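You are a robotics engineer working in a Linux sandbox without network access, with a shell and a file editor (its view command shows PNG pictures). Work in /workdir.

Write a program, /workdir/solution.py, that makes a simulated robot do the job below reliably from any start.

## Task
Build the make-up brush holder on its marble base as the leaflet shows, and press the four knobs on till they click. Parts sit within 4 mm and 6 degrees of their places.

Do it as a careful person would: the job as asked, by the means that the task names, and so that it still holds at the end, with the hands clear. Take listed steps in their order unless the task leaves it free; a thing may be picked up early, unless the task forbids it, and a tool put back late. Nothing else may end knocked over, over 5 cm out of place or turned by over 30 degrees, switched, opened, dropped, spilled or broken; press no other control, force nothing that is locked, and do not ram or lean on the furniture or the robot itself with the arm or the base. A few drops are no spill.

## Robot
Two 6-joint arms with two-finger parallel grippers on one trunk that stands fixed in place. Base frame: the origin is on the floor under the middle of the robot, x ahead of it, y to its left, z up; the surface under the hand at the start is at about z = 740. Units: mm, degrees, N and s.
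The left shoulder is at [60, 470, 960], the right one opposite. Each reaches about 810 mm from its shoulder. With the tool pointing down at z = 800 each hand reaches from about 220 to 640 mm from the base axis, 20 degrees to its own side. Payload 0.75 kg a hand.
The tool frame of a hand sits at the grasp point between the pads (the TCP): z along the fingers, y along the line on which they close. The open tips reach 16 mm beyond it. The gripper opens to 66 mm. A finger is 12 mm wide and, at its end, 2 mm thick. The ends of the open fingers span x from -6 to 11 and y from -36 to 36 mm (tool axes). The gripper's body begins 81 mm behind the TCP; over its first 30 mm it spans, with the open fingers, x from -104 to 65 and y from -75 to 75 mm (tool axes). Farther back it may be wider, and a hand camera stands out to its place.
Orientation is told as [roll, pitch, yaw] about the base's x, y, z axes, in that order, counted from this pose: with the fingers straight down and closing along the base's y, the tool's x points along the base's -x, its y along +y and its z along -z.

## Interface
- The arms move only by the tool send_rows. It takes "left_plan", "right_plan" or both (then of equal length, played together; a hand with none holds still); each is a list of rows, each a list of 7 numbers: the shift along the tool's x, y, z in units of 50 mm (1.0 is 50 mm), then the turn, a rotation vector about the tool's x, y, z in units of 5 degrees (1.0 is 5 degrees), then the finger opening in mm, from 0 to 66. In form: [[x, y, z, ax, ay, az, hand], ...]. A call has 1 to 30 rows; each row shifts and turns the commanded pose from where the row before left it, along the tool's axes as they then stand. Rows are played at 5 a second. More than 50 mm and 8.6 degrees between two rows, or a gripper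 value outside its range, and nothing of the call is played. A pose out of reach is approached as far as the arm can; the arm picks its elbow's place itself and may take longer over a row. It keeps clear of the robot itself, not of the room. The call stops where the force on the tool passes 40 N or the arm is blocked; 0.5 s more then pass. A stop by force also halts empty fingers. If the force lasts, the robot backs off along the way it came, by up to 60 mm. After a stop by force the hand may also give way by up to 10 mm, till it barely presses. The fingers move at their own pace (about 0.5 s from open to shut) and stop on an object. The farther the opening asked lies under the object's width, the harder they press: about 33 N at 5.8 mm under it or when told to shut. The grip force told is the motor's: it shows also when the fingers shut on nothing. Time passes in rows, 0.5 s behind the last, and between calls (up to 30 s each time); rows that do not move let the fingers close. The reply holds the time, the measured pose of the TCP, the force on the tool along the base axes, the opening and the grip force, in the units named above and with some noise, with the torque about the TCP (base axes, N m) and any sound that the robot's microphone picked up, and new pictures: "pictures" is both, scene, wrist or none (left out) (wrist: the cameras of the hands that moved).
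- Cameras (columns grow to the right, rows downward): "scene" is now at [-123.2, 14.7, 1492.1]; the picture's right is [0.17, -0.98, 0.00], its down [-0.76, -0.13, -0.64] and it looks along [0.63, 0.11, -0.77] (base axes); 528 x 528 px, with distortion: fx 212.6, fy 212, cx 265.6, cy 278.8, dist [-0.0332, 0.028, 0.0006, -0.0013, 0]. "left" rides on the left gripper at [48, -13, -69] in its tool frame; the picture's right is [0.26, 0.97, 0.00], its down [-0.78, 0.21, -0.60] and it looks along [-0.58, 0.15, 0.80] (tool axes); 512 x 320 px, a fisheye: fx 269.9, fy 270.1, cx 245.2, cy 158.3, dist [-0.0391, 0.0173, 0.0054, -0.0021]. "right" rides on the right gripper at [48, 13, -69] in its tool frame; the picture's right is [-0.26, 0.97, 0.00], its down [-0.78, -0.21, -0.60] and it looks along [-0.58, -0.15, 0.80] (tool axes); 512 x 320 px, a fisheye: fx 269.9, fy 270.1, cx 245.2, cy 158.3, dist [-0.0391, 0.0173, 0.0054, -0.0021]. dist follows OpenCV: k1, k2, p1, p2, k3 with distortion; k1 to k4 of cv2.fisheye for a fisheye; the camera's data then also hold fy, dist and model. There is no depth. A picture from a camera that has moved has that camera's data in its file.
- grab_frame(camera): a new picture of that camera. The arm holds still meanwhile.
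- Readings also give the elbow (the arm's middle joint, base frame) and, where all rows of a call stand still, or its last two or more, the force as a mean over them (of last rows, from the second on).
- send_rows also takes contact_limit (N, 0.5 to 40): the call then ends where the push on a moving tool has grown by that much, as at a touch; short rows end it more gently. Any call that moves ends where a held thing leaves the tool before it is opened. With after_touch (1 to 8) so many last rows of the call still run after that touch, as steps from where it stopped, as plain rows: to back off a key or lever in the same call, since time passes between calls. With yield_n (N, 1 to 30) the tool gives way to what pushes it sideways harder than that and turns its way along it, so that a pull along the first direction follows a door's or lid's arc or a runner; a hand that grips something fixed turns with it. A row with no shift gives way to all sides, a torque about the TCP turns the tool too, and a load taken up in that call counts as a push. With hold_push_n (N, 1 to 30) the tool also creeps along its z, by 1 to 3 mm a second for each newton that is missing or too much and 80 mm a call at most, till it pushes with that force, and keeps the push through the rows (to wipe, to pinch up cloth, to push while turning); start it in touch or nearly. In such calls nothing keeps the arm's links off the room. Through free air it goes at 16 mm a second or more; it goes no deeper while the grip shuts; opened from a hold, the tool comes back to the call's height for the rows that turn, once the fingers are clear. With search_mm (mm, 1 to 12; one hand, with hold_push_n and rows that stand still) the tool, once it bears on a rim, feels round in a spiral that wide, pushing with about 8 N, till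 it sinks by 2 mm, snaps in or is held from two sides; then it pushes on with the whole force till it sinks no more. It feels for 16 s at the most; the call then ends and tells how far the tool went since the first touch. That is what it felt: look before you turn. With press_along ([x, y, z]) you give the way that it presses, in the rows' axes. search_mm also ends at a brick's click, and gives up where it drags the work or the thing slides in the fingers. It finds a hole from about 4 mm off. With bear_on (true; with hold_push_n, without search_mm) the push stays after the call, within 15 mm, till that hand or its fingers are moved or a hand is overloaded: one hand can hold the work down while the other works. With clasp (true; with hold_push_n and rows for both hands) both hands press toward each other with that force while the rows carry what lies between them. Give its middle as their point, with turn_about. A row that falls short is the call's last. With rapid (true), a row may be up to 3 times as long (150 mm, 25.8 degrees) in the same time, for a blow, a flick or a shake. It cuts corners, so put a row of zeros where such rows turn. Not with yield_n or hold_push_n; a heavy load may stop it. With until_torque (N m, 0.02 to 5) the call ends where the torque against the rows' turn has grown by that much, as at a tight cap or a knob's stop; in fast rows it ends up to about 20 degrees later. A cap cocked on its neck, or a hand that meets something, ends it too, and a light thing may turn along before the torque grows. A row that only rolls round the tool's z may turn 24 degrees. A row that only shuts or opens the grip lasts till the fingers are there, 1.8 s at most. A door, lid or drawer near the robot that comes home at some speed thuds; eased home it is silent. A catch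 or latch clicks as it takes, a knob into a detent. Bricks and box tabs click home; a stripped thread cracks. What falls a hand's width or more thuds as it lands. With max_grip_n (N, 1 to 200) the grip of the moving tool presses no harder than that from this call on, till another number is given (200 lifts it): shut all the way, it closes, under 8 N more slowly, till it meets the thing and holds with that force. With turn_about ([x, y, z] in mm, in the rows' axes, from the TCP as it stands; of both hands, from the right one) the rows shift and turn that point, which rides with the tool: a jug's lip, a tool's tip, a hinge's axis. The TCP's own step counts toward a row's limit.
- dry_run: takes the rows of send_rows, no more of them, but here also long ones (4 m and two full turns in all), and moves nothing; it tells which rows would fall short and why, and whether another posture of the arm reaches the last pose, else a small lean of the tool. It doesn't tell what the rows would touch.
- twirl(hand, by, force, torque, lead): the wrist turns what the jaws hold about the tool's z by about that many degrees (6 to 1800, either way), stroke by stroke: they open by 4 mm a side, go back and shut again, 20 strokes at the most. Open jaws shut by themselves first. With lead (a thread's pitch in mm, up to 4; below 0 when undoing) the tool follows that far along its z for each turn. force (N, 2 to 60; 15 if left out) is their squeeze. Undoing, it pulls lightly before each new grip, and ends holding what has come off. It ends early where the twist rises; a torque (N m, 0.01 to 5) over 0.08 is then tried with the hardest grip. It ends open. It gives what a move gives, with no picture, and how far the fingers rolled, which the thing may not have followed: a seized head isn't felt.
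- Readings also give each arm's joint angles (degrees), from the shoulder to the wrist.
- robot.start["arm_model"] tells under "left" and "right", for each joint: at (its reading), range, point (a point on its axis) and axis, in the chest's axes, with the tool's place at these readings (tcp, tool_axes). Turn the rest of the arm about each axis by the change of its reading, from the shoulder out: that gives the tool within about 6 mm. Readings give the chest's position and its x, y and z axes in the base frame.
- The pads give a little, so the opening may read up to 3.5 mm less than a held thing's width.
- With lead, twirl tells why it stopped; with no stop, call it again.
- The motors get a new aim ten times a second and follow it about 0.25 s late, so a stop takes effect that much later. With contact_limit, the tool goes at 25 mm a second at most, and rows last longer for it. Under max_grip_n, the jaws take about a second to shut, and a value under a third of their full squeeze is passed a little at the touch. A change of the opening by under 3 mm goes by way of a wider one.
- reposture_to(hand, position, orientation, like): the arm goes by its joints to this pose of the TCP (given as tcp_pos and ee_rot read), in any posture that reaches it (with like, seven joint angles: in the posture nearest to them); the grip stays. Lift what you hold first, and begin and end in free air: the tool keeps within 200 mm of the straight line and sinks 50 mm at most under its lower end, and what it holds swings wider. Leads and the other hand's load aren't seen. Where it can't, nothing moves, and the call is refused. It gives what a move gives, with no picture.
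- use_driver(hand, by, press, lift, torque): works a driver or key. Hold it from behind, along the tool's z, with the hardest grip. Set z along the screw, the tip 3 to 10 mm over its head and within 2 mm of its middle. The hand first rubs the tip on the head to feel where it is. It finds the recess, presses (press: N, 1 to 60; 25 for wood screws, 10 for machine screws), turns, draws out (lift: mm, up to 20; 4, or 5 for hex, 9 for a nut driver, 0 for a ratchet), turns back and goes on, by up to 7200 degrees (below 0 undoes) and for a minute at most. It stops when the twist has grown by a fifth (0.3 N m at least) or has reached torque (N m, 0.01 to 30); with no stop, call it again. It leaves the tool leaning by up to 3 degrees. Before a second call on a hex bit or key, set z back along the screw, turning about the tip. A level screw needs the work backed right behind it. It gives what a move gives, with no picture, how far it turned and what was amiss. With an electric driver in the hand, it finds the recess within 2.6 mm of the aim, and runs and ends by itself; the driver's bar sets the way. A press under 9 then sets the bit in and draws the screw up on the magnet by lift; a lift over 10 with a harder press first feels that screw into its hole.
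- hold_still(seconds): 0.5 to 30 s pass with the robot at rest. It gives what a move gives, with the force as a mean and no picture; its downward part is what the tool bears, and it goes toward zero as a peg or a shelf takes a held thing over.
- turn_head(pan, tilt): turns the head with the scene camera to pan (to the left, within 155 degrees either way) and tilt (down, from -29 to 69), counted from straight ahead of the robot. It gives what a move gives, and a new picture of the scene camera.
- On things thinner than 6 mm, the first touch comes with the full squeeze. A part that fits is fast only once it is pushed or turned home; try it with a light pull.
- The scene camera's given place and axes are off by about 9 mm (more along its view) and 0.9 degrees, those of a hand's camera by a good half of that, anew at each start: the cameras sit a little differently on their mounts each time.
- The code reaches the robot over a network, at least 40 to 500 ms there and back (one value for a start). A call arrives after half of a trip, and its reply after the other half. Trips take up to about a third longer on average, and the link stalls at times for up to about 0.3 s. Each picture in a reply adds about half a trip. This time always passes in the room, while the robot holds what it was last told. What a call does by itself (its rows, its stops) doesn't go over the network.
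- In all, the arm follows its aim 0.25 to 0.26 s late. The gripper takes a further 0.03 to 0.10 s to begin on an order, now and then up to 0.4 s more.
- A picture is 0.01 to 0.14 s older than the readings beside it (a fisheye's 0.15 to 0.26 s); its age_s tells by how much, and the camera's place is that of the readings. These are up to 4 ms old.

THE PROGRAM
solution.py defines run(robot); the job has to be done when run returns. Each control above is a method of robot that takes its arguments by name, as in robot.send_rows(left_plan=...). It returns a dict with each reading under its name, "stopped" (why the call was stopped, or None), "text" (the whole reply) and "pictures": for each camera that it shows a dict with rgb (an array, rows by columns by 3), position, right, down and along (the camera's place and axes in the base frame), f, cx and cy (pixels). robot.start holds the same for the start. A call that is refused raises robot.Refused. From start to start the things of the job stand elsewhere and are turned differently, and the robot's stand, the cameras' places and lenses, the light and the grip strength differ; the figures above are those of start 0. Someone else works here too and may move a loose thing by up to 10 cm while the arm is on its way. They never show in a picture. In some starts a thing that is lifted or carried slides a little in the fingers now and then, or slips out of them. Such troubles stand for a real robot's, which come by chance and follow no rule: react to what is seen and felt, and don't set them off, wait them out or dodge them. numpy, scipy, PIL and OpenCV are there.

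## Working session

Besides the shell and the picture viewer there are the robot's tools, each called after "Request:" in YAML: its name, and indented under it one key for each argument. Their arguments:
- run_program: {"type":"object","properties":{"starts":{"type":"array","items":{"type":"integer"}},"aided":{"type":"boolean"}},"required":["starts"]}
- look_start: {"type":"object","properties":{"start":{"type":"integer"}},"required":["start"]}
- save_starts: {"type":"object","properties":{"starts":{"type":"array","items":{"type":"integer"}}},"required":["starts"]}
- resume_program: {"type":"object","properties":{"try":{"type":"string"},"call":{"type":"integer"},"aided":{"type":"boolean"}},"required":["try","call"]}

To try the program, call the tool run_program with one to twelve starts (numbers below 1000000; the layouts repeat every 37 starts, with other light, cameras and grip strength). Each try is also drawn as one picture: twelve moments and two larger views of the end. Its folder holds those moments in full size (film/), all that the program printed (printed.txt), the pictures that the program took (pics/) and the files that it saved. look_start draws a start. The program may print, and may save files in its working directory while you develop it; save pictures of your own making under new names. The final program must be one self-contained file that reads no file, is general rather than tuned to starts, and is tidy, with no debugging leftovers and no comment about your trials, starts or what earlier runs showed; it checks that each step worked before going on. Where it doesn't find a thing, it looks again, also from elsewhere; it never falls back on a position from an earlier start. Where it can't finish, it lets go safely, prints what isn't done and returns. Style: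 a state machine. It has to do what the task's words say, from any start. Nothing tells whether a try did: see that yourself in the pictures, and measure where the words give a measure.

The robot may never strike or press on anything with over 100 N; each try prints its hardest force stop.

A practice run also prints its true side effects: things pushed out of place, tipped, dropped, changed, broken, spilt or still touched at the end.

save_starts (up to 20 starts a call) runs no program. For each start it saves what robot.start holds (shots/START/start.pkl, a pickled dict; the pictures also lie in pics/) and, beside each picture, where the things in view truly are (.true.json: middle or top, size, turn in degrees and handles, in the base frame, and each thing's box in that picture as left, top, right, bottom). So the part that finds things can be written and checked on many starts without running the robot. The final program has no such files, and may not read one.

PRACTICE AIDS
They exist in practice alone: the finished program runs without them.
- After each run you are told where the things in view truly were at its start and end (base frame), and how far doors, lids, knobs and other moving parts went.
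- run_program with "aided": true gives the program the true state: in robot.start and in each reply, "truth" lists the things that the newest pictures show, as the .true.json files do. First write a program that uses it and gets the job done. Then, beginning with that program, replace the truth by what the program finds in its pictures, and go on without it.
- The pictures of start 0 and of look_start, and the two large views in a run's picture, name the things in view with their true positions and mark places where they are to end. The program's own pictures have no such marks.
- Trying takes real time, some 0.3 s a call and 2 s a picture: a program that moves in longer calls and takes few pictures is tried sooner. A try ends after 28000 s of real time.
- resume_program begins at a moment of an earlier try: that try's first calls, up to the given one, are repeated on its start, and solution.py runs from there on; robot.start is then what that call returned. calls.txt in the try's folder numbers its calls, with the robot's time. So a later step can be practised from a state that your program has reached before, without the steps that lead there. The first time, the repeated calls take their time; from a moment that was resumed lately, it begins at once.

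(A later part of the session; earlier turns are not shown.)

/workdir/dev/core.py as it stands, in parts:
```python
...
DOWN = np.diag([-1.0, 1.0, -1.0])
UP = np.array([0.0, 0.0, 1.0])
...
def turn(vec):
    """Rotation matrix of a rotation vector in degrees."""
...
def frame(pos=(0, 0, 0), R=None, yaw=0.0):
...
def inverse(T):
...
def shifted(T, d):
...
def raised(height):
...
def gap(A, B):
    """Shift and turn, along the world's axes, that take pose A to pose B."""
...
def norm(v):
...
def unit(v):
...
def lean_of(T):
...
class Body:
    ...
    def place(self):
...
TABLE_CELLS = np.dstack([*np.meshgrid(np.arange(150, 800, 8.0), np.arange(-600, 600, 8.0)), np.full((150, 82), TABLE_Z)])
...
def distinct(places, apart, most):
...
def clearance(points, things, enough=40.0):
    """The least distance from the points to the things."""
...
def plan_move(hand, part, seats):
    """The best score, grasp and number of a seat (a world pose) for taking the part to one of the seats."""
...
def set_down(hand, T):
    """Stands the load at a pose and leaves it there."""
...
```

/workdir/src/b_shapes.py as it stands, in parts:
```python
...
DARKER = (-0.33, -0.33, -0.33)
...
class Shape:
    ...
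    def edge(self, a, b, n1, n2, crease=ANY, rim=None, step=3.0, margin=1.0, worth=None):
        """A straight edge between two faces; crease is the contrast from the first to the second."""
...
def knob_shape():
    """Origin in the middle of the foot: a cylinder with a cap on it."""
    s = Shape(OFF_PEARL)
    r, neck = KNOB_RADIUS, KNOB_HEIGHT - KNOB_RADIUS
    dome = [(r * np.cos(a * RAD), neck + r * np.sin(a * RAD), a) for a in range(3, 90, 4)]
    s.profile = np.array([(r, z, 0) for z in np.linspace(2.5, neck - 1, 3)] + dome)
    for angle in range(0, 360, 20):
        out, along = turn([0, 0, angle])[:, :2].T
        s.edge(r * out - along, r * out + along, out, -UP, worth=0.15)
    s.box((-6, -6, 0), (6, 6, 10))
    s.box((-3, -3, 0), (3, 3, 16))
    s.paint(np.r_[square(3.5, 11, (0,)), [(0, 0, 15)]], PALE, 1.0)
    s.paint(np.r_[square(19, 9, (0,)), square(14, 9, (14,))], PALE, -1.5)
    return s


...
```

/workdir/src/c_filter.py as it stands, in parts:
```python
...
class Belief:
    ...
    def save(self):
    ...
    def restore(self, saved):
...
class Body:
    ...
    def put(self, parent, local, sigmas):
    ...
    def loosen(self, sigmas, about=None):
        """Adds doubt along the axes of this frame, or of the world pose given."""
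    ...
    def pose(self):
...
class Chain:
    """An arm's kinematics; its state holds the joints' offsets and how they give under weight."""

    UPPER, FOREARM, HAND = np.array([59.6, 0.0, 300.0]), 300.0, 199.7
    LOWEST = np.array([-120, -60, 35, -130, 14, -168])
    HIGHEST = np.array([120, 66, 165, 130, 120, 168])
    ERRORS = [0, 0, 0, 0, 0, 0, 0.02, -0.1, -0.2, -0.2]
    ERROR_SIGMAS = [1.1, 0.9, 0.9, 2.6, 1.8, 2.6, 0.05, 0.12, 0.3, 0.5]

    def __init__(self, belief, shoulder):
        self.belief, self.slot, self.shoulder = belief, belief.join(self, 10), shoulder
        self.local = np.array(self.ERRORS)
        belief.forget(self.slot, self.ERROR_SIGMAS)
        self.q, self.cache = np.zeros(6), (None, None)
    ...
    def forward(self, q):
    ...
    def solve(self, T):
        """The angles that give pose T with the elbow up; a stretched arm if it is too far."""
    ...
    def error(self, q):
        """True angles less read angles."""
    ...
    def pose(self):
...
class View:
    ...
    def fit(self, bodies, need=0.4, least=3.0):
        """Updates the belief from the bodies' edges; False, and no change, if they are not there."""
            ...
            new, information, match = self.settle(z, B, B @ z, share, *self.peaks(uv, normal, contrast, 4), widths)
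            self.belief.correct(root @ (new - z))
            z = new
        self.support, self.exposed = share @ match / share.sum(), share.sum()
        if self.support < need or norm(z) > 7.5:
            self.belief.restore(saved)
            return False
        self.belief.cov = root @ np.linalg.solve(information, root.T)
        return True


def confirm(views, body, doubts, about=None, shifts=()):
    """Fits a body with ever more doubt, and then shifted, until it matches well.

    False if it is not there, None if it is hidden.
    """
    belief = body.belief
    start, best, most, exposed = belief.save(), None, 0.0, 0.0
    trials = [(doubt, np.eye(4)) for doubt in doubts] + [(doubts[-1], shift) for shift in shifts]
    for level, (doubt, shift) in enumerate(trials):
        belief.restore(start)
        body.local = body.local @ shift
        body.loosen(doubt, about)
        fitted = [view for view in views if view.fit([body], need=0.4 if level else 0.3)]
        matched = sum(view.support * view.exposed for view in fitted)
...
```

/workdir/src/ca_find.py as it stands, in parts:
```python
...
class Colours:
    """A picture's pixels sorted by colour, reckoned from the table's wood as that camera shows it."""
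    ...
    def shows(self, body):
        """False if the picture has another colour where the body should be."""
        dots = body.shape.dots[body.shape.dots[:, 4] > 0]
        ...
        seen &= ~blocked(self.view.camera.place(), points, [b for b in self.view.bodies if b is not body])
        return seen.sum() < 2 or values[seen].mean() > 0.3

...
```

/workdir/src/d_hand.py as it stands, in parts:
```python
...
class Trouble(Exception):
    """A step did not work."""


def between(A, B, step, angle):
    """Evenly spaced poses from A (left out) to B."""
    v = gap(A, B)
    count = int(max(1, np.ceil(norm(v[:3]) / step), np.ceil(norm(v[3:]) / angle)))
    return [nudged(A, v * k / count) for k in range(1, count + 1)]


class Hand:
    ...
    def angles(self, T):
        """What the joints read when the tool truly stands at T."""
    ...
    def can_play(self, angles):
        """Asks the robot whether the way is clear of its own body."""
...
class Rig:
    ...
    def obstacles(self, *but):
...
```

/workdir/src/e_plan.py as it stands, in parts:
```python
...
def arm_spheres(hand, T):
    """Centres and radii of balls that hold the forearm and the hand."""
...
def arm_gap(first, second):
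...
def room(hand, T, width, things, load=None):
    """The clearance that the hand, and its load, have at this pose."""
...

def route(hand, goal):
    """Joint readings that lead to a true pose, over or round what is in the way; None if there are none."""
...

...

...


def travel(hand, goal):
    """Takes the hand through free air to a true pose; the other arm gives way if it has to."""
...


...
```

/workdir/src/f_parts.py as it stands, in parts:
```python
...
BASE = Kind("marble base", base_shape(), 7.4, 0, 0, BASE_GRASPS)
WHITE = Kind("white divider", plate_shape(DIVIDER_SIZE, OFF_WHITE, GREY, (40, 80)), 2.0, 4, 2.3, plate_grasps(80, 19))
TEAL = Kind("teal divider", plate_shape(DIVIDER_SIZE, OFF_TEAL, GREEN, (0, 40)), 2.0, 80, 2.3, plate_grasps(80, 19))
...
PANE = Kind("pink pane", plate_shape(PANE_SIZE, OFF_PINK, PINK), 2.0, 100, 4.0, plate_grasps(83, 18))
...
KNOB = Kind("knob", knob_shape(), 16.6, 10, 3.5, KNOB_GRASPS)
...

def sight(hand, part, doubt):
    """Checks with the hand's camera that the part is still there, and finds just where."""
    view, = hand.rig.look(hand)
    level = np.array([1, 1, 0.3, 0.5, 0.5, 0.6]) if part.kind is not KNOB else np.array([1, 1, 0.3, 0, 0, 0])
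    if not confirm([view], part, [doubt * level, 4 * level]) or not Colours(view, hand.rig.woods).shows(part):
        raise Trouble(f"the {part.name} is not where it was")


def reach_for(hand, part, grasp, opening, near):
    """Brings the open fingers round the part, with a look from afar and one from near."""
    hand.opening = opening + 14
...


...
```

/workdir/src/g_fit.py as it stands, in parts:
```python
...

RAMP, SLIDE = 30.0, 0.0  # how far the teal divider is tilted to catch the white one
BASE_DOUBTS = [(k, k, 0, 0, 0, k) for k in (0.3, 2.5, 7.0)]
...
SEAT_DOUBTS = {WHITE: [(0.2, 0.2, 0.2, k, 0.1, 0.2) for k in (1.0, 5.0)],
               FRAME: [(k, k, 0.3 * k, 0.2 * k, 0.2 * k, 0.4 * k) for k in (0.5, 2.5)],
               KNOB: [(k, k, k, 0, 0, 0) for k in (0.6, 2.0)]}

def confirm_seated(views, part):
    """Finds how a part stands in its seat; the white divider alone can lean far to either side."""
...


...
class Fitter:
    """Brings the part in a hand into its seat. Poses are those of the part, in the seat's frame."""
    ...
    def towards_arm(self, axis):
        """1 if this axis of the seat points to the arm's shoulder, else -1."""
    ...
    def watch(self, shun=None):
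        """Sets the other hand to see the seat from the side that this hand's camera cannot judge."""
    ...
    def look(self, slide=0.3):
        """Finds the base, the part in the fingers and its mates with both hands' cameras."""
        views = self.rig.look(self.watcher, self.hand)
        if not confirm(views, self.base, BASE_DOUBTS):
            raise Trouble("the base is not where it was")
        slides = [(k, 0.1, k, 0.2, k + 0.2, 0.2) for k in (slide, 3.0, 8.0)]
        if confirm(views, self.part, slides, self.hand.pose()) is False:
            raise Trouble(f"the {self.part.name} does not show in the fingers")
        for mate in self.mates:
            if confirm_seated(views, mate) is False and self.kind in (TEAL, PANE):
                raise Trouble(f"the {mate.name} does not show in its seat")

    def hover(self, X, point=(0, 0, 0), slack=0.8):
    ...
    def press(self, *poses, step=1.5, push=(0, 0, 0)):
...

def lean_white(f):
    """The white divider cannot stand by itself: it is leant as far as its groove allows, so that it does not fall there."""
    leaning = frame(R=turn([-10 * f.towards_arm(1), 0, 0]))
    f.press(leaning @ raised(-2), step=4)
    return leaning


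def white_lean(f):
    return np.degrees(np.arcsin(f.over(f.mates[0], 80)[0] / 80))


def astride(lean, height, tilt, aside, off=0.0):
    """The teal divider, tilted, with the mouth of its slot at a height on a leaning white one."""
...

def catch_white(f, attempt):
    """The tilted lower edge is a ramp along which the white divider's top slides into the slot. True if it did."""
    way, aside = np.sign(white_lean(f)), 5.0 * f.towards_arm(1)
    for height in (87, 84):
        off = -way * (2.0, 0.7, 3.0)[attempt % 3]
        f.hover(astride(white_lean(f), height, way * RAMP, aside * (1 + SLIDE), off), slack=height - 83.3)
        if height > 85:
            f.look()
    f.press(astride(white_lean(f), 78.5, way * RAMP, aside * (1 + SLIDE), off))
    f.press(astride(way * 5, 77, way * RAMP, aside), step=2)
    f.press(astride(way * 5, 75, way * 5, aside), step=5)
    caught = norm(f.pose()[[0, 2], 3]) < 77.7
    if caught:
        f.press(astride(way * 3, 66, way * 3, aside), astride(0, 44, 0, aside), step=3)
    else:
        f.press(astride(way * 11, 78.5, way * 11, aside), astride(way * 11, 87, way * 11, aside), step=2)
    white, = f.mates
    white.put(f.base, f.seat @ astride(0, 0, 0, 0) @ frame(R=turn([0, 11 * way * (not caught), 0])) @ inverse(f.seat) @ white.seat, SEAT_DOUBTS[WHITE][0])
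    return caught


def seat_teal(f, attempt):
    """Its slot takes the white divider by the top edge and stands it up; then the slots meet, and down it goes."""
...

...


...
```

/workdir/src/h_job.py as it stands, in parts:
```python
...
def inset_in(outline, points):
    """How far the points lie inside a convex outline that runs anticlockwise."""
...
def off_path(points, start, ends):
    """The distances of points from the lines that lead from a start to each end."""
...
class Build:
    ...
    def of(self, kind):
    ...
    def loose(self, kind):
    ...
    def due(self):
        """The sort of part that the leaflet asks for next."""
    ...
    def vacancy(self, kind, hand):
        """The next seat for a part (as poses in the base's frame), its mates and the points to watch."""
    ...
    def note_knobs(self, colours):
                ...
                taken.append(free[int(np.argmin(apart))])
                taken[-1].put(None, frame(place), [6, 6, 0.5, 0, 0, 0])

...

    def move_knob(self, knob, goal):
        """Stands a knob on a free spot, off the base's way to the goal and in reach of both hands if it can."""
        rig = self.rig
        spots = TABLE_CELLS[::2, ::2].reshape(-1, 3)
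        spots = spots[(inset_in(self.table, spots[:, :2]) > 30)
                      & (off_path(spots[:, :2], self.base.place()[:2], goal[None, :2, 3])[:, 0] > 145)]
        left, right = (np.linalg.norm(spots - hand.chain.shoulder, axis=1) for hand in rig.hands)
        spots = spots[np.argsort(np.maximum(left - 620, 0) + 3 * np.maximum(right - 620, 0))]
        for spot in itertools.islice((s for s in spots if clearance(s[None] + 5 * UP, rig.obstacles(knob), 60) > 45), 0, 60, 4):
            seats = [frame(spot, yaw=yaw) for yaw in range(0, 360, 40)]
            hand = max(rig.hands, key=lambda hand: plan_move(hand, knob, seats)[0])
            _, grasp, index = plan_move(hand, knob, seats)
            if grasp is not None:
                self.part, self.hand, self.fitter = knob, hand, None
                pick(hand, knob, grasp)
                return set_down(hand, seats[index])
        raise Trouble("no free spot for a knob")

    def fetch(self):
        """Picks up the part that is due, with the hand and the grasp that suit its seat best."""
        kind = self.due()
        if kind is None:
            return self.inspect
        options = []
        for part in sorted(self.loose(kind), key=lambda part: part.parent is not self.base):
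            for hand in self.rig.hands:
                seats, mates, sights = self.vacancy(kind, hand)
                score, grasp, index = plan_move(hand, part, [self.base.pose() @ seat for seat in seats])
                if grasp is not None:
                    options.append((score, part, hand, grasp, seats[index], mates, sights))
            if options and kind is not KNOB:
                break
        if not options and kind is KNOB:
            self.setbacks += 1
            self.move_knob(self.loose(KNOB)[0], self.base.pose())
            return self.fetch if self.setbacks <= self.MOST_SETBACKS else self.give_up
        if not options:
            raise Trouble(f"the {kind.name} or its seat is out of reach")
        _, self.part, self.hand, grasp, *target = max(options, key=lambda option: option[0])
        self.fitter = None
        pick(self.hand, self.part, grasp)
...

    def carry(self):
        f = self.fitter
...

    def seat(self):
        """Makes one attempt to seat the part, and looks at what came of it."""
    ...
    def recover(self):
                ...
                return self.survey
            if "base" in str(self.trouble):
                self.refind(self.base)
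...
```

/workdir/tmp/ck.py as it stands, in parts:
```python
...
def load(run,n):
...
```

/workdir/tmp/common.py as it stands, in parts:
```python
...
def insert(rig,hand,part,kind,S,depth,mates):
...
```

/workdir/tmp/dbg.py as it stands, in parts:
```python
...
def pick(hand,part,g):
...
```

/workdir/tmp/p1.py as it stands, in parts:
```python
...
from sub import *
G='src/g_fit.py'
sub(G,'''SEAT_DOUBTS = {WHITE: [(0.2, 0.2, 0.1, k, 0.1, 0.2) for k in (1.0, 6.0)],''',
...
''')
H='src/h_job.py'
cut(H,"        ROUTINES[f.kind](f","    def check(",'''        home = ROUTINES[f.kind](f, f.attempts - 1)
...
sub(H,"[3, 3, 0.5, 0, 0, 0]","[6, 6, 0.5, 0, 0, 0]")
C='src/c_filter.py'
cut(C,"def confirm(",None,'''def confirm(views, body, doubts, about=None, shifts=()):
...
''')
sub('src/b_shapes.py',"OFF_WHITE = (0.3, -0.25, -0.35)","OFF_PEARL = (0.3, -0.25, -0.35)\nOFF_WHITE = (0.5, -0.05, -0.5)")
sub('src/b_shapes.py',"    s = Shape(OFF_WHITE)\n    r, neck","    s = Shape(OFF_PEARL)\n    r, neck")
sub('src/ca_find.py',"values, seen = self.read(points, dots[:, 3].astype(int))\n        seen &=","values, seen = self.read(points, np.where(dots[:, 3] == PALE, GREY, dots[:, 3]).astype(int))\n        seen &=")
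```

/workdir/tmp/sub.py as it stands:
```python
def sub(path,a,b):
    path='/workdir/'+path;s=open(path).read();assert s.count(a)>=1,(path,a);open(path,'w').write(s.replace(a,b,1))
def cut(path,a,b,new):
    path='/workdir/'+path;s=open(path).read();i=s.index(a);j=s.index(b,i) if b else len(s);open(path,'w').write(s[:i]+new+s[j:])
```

```bash
cd /workdir; cp -r src /tmp/src_018; python - <<'E'
import sys;sys.path.insert(0,'tmp')
from sub import *
# shapes
sub('src/b_shapes.py','''out, -UP, worth=0.15)
''','''out, -UP, worth=0.15)
        s.edge(r * out - along + 10.8 * UP, r * out + along + 10.8 * UP, unit(out + 0.3 * UP), out, DARKER, worth=0.25)
''')
# filter
sub('src/c_filter.py','120, 66, 165','120, 68.5, 165')
cut('src/c_filter.py','def confirm(',None,'''def confirm(views, body, doubts, about=None, shifts=(), need=0.3):
    """Fits a body with ever more doubt, and then shifted, until it matches well.

    False if it is not there, None if it is hidden.
    """
    belief = body.belief
    start, best, most, exposed = belief.save(), None, 0.0, 0.0
    trials = [(doubt, np.eye(4)) for doubt in doubts] + [(doubts[-1], shift) for shift in shifts]
    for level, (doubt, shift) in enumerate(trials):
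        belief.restore(start)
        body.local = body.local @ shift
        body.loosen(doubt, about)
        fitted = [view for view in views if view.fit([body], max(need, 0.4) if level else need)]
        matched = sum(view.support * view.exposed for view in fitted)
        exposed = exposed if level else max(view.exposed for view in views)
        if best is None or matched > 1.2 * most + 1.2:
            best, most = belief.save(), matched
        if exposed < 3 or matched > 0.52 * sum(view.exposed for view in views):
            break
    belief.restore(best)
    return True if most > 0 else False if exposed > 5 else None
''')
# finding
sub('src/ca_find.py','"""False if the picture has another colour where the body should be."""','"""Whether the picture has the body\'s colour where it should be; None if that place is hidden."""')
sub('src/ca_find.py','return seen.sum() < 2 or values[seen].mean() > 0.3','return bool(values[seen].mean() > 0.3) if seen.sum() > 1 else None')
sub('src/ca_find.py','''            return True
        belief.restore(saved)''','''            if body in edged or sum(colours.shows(member) is True for member in members) >= 0.6 * len(members):
                return True
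        belief.restore(saved)''')
# hand
sub('src/d_hand.py','''    """A step did not work."""
''','''    """A step did not work."""


class Gone(Trouble):
    """A thing does not show where it should."""

    def __init__(self, thing):
        super().__init__(f"the {thing.name} is not where it should be")
        self.thing = thing
''')
# routes
cut('src/e_plan.py','def route(','def travel(','''# Rise, pull towards the shoulder, and the share of the way at each end that does nothing else.
DETOURS = ((0, 0, 0), (40, 0, 0), (40, 0, 0.2), (40, 50, 0), (90, 0, 0), (90, 0, 0.25), (90, 50, 0), (130, 0, 0.25),
           (90, 110, 0), (150, 60, 0), (150, 30, 0.25), (150, 130, 0), (180, 70, 0.25), (220, 160, 0), (230, 110, 0.25))


def route(hand, goal):
    """Joint readings that lead to a true pose, over or round what is in the way; None if there are none."""
    rig, chain = hand.rig, hand.chain
    other, things = rig.other(hand), rig.obstacles(hand.load)
    spheres = arm_spheres(other, other.pose())
    start, end = chain.q, hand.angles(goal)
    count = max(2, norm(gap(hand.pose(), goal)[:3]) / 22, abs(end - start).max() / 6)

    def margin(T):
        return min(room(hand, T, hand.width, things, hand.load), arm_gap(arm_spheres(hand, T), spheres))

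    ends = [(T, min(margin(T) - 1, 10)) for T in (hand.pose(), goal)]

    def safe(q, enough):
        T = chain.forward(q + chain.error(q))
        wanted = min(least + 0.25 * norm(gap(E, T) * (1, 1, 0, 2, 2, 2)) for E, least in ends)
        return q[2] > min(22, start[2] - 1) and q[4] > min(8, start[4] - 1) and margin(T) > min(wanted, enough)

    for enough, (rise, pull, wait) in itertools.product((22, 11), DETOURS):
        path = []
        for t in np.linspace(0, 1, int(count / (1 - wait) + norm([rise, pull]) / 14) + 1)[1:]:
            s = np.clip((t - wait) / (1 - 2 * wait), 0, 1)
            T = chain.forward(start + (3 - 2 * s) * s * s * (end - start))
            inward = unit((chain.shoulder - T[:3, 3]) * (1, 1, 0))
            height = min(1, min(t, 1 - t) / (wait or 0.25))
            path.append(chain.solve(shifted(T, height * rise * UP + height ** 3 * pull * inward)))
            if not safe(path[-1], enough):
                break
        else:
            if hand.can_play(path):
                return path
    return None


''')
# parts
cut('src/f_parts.py','def sight(','def reach_for(','''def sight(hand, part, doubt):
    """Checks with the hand's camera that the part is still there, and finds just where."""
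    view, = hand.rig.look(hand)
    level = np.array([1, 1, 0.3, 0.5, 0.5, 0.6]) if part.kind is not KNOB else np.array([2, 2, 0.3, 0, 0, 0])
    found = confirm([view], part, [doubt * level, 4 * level], need=0.64 if part.kind is BASE else 0.3)
    if not found or Colours(view, hand.rig.woods).shows(part) is False:
        raise Gone(part)


''')
# fitting
sub('src/g_fit.py','RAMP, SLIDE = 30.0, 0.0  # how far the teal divider is tilted to catch the white one','''REST_LEAN = 19.0  # how far the white divider can lean in its groove
RAMP = 30.0  # how far the teal divider is tilted to catch it''')
sub('src/g_fit.py','''        if not confirm(views, self.base, BASE_DOUBTS):
            raise Trouble("the base is not where it was")
''','''        confirm_base(views, self.base)
''')
sub('src/g_fit.py','''def confirm_seated(''','''def confirm_base(views, base):
    if not confirm(views, base, BASE_DOUBTS, need=0.42):
        raise Gone(base)


def confirm_seated(''')
sub('src/g_fit.py','''            raise Trouble(f"the {self.part.name} does not show in the fingers")
        for mate in self.mates:
            if confirm_seated(views, mate) is False and self.kind in (TEAL, PANE):
                raise Trouble(f"the {mate.name} does not show in its seat")
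''','''            raise Gone(self.part)
        for mate in self.mates:
            vital = self.kind is PANE or (self.kind is TEAL and self.height() > 70)
            if confirm_seated(views, mate) is False and vital:
                raise Gone(mate)
''')
cut('src/g_fit.py','def lean_white(','def white_lean(','''def lean_white(f):
    """The white divider cannot stand by itself: it is leant as far as its groove allows, so that it does not topple."""
    way = -f.towards_arm(1)
    f.press(frame(R=turn([way * (REST_LEAN - 3), 0, 0])) @ raised(-2), step=4)
    return frame(R=turn([way * REST_LEAN, 0, 0]))


''')
cut('src/g_fit.py','def catch_white(','def seat_teal(','''def catch_white(f, attempt):
    """The tilted lower edge is a ramp along which the white divider's top slides into the slot. True if it did."""
    way, aside = np.sign(white_lean(f)), 5.0 * f.towards_arm(1)
    off = -way * (2.0, 0.7, 3.0)[attempt % 3]
    f.hover(astride(white_lean(f), 87, way * RAMP, 2.6 * aside, off), slack=3.7)
    f.look()
    f.hover(astride(white_lean(f), 84, way * RAMP, 2.6 * aside, off), slack=0.7)
    f.press(astride(white_lean(f), 78.5, way * RAMP, 2.6 * aside, off))
    f.press(astride(way * 5, 77, way * RAMP, aside), step=2)
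    f.press(astride(way * 5, 75, way * 5, aside), step=5)
    caught = norm(f.pose()[[0, 2], 3]) < 77.7
    lean = 0 if caught else way * REST_LEAN
    if caught:
        f.press(astride(way * 3, 66, way * 3, aside), astride(0, 44, 0, aside), step=3)
    else:
        f.press(astride(lean, 78.5, lean, aside), astride(lean, 87, lean, aside), step=2)
    white, = f.mates
    white.put(f.base, f.seat @ frame(R=turn([0, lean, 0])) @ inverse(f.seat) @ white.seat, SEAT_DOUBTS[WHITE][0])
    return caught


''')
E
grep -n "white.put" -B3 -A2 /tmp/src_018/g_fit.py | head; grep -E "look|left at|release|TROUBLE" runs/018_start4/log.txt | cut -c1-170 | sed -n 3,22p
```

```text
171-    else:
172-        f.press(astride(way * 11, 78.5, way * 11, aside), astride(way * 11, 87, way * 11, aside), step=2)
173-    white, = f.mates
174:    white.put(f.base, f.seat @ astride(0, 0, 0, 0) @ frame(R=turn([0, 11 * way * (not caught), 0])) @ inverse(f.seat) @ white.seat, SEAT_DOUBTS[WHITE][0])
175-    return caught
176-
[61 79s] look [-0.1 -0.9  0.4 -0.2  0.4  0.2] [0.6 0.3 0.6]
[61 79s] == release white divider 1
   left at [  0.    0.1   0.  -19.3  -0.1  -0. ]
[81 103s] look [ 2.6  1.4 90.7  0.6 -0.5 -0. ] [0.4 0.3 0.4] [ -0.2   0.1   0.2 -19.5  -0.1   0. ]
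[83 106s] look [28.2 12.2 81.8 -0.3 19.8 -0.3] [0.5 0.2 0.3] [ -0.3   0.    0.2 -19.4  -0.1  -0. ]
[93 121s] TROUBLE Trouble('the white divider does not show in its seat')
[96 129s] TROUBLE Trouble('the white divider does not show in its seat')
[99 131s] look [-1.4  3.4 44.7 -0.1 -0.1  0.1] [0.6 0.2 0.7] [-0.1 -0.  -0.   1.1 -0.   0. ]
[109 147s] look [-0.1 -0.6  0.4 -0.2  0.   0.1] [1.  0.4 1.1] [ 0.2  0.1 -0.   0.2  0.  -0.1]
[109 147s] == release teal divider 2
   left at [-0.1  0.  -0.3  0.2 -0.2  0.1]
[127 178s] TROUBLE Trouble('no free way for the right arm')
[131 184s] TROUBLE Trouble('no free way for the right arm')
[135 190s] TROUBLE Trouble('no free way for the right arm')
[139 197s] TROUBLE Trouble('no free way for the right arm')
[143 203s] TROUBLE Trouble('no free way for the right arm')
[147 209s] TROUBLE Trouble('no free way for the right arm')
[151 215s] TROUBLE Trouble('no free way for the right arm')
[155 221s] TROUBLE Trouble('no free way for the right arm')
```

```bash
cd /workdir; python - <<'E'
import sys;sys.path.insert(0,'tmp')
from sub import *
sub('src/g_fit.py','''            vital = self.kind is PANE or (self.kind is TEAL and self.height() > 70)
            if confirm_seated(views, mate) is False and vital:
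''','''            if confirm_seated(views, mate) is False and self.kind is TEAL and self.height() > 70:
''')
sub('src/h_job.py','[6, 6, 0.5, 0, 0, 0]','[8, 8, 0.5, 0, 0, 0]')
cut('src/h_job.py','    def move_knob(','    def carry(','''    def move_knob(self, knob, goal):
        """Stands a knob on a free spot in easy reach, off the base's way to the goal."""
        rig, spots = self.rig, TABLE_CELLS[::2, ::2].reshape(-1, 3)
        spots = spots[(inset_in(self.table, spots[:, :2]) > 30)
                      & (off_path(spots[:, :2], self.base.place()[:2], goal[None, :2, 3])[:, 0] > 145)]
        reach = np.min([np.linalg.norm((spots - hand.chain.shoulder)[:, :2], axis=1) for hand in rig.hands], 0)
        cost = np.maximum(abs(reach - 470) - 80, 0) + 0.25 * np.linalg.norm(spots - knob.place(), axis=1)
        free = [spot for spot in spots[np.argsort(cost)] if clearance(spot[None], rig.obstacles(knob), 60) > 42]
        for spot in distinct(np.reshape(free, (-1, 3)), 45.0, 25):
            seats = [frame(spot, yaw=yaw) for yaw in range(0, 360, 40)]
            plans = [(*plan_move(hand, knob, seats), hand) for hand in rig.hands]
            _, grasp, index, hand = max(plans, key=lambda plan: plan[0])
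            if grasp is not None:
                self.part, self.hand, self.fitter = knob, hand, None
                pick(hand, knob, grasp)
                return set_down(hand, seats[index])
        raise Trouble("no free spot for a knob")

    def best_plan(self, part):
        """The score, hand and grasp that suit the part and its seat best, and what is known of that seat."""
        plans = []
        for hand in self.rig.hands:
            seats, mates, sights = self.vacancy(part.kind, hand)
            score, grasp, index = plan_move(hand, part, [self.base.pose() @ seat for seat in seats])
            plans.append((score, part, hand, grasp, seats[index or 0], mates, sights))
        return max(plans, key=lambda plan: plan[0])

    def fetch(self):
        """Picks up a part of the sort that is due; of the knobs, the one that is hardest to reach."""
        kind, self.fitter = self.due(), None
        if kind is None:
            return self.inspect
        plans = map(self.best_plan, sorted(self.loose(kind), key=lambda part: part.parent is not self.base))
        if kind is KNOB:
            plan = min(plans, key=lambda plan: plan[0])
        else:
            plan = next((plan for plan in plans if plan[3] is not None), None)
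        if plan is None:
            raise Trouble(f"the {kind.name} or its seat is out of reach")
        _, self.part, self.hand, grasp, *target = plan
        if grasp is None:
            self.setbacks += 1
            self.move_knob(self.part, self.base.pose())
            return self.fetch if self.setbacks <= self.MOST_SETBACKS else self.give_up
        pick(self.hand, self.part, grasp)
        self.fitter = Fitter(self.hand, self.base, *target)
        self.rig.sounds = ""
        self.fitter.watch()
        return self.carry

''')
sub('src/h_job.py','''        if not confirm(views, self.base, BASE_DOUBTS):
            raise Trouble("the base is not where it was")
        if confirm_seated(views, f.part) is False:
            raise Trouble(f"the {f.part.name} does not show in its seat")
''','''        confirm_base(views, self.base)
        if confirm_seated(views, f.part) is False:
            raise Gone(f.part)
''')
sub('src/h_job.py','if "base" in str(self.trouble):','if getattr(self.trouble, "thing", None) is self.base:')
E
python dev/build.py tmp/dbg.py; time python tmp/t20.py 2>&1 | grep -v '^ \[' | cut -c1-200
cat > tmp/t22.py <<'E'
from ck import *
import time
b=load('018_start5',414)
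for k in b.of(KNOB):k.shape=KNOB.shape
t=time.time()
for k in b.loose(KNOB):
    p=b.best_plan(k);print(k.place(),round(p[0],1),p[2].side,p[3] is not None and round(lean_of(p[3]@frame(R=DOWN))))
print(time.time()-t)
b=load('018_start5',539);k=b.loose(KNOB)[0];print(k.place(),b.best_plan(k)[0])
S.pick=lambda h,k,g:print('pick',h.side,lean_of(g@frame(R=DOWN)));S.set_down=lambda h,T:print(T[:3,3])
t=time.time();b.move_knob(k,b.base.pose());print(time.time()-t)
E
python tmp/t22.py
```

```text
[[-175.0, 175.0], [-104.0, 70.0], [0.0, 0.0], [2.0, 178.0], [-175.0, 175.0], [-105.0, 126.0], [-175.0, 175.0]]
ck_0125.pkl carry
[428.1 -86.  890.5] [429.3  81.2 859. ] [ 57.5  28.6  91.  -46.3  49.   90. ] [ 52.9  47.   63.5  18.3  32.9 -25. ] [327.  221.3 847.7]
[] 146.42109749415155
[('marble base', np.float64(12.0))] 53.88564309836616
34
[[ 57.5  27.2  90.1 -44.9  50.6  87.9]
ck_0122.pkl recover
[488.9 -22.4 895.1] [284.4 164.8 857.8] [ 57.   44.5  62.2 -43.8  56.4  72.3] [ 73.4  49.7  59.2 -15.4  34.3  15.9] [285.5 327.1 878.3]
[] 207.00594601587989
[('marble base', np.float64(12.0))] 25.354120826084696
23
[[ 57.   43.4  61.  -42.8  58.   70.5]
ck_0168.pkl recover
[ 536.4 -139.6  889.1] [363.  108.8 859.3] [ 25.   39.5  68.9  34.8  59.4 -71.8] [61.  47.2 60.5  6.9 40.  -4.1] [270.6 269.5 848.4]
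[] 360.4531549831578
[('marble base', np.float64(12.0))] 57.20933709902073
24
[[ 25.   38.5  67.7  34.1  61.2 -70.4]
ck_0195.pkl recover
[ 445.1 -125.7  888.9] [359.9 116.6 858.5] [  29.2   32.4   85.6   40.3   63.4 -101.2] [ 56.5  52.7  53.3  30.8  51.4 -61.6] [ 301.8  337.6 1020.4]
[] 381.1994288102123
[('marble base', np.float64(12.0)), ('post', np.float64(15.9))] 144.49327788073256
24
[[ 29.2  30.5  84.3  39.4  65.8 -98.9]
ck_0414.pkl fetch
[583.9 105.2 740. ] 5.8 left 25
[ 467.9 -316.3  740. ] 6.5 right 32
[ 601.4 -192.9  740. ] 5.8 right 32
[589.9 -17.1 740. ] -2.1 right 32
1.4545269012451172
ck_0539.pkl recover
[594.7  -4.5 740. ] -4.797662839410545
pick left 39.0
[470. 104. 740.]
0.7027988433837891
real	0m1.039s
user	0m1.112s
sys	0m0.055s
```

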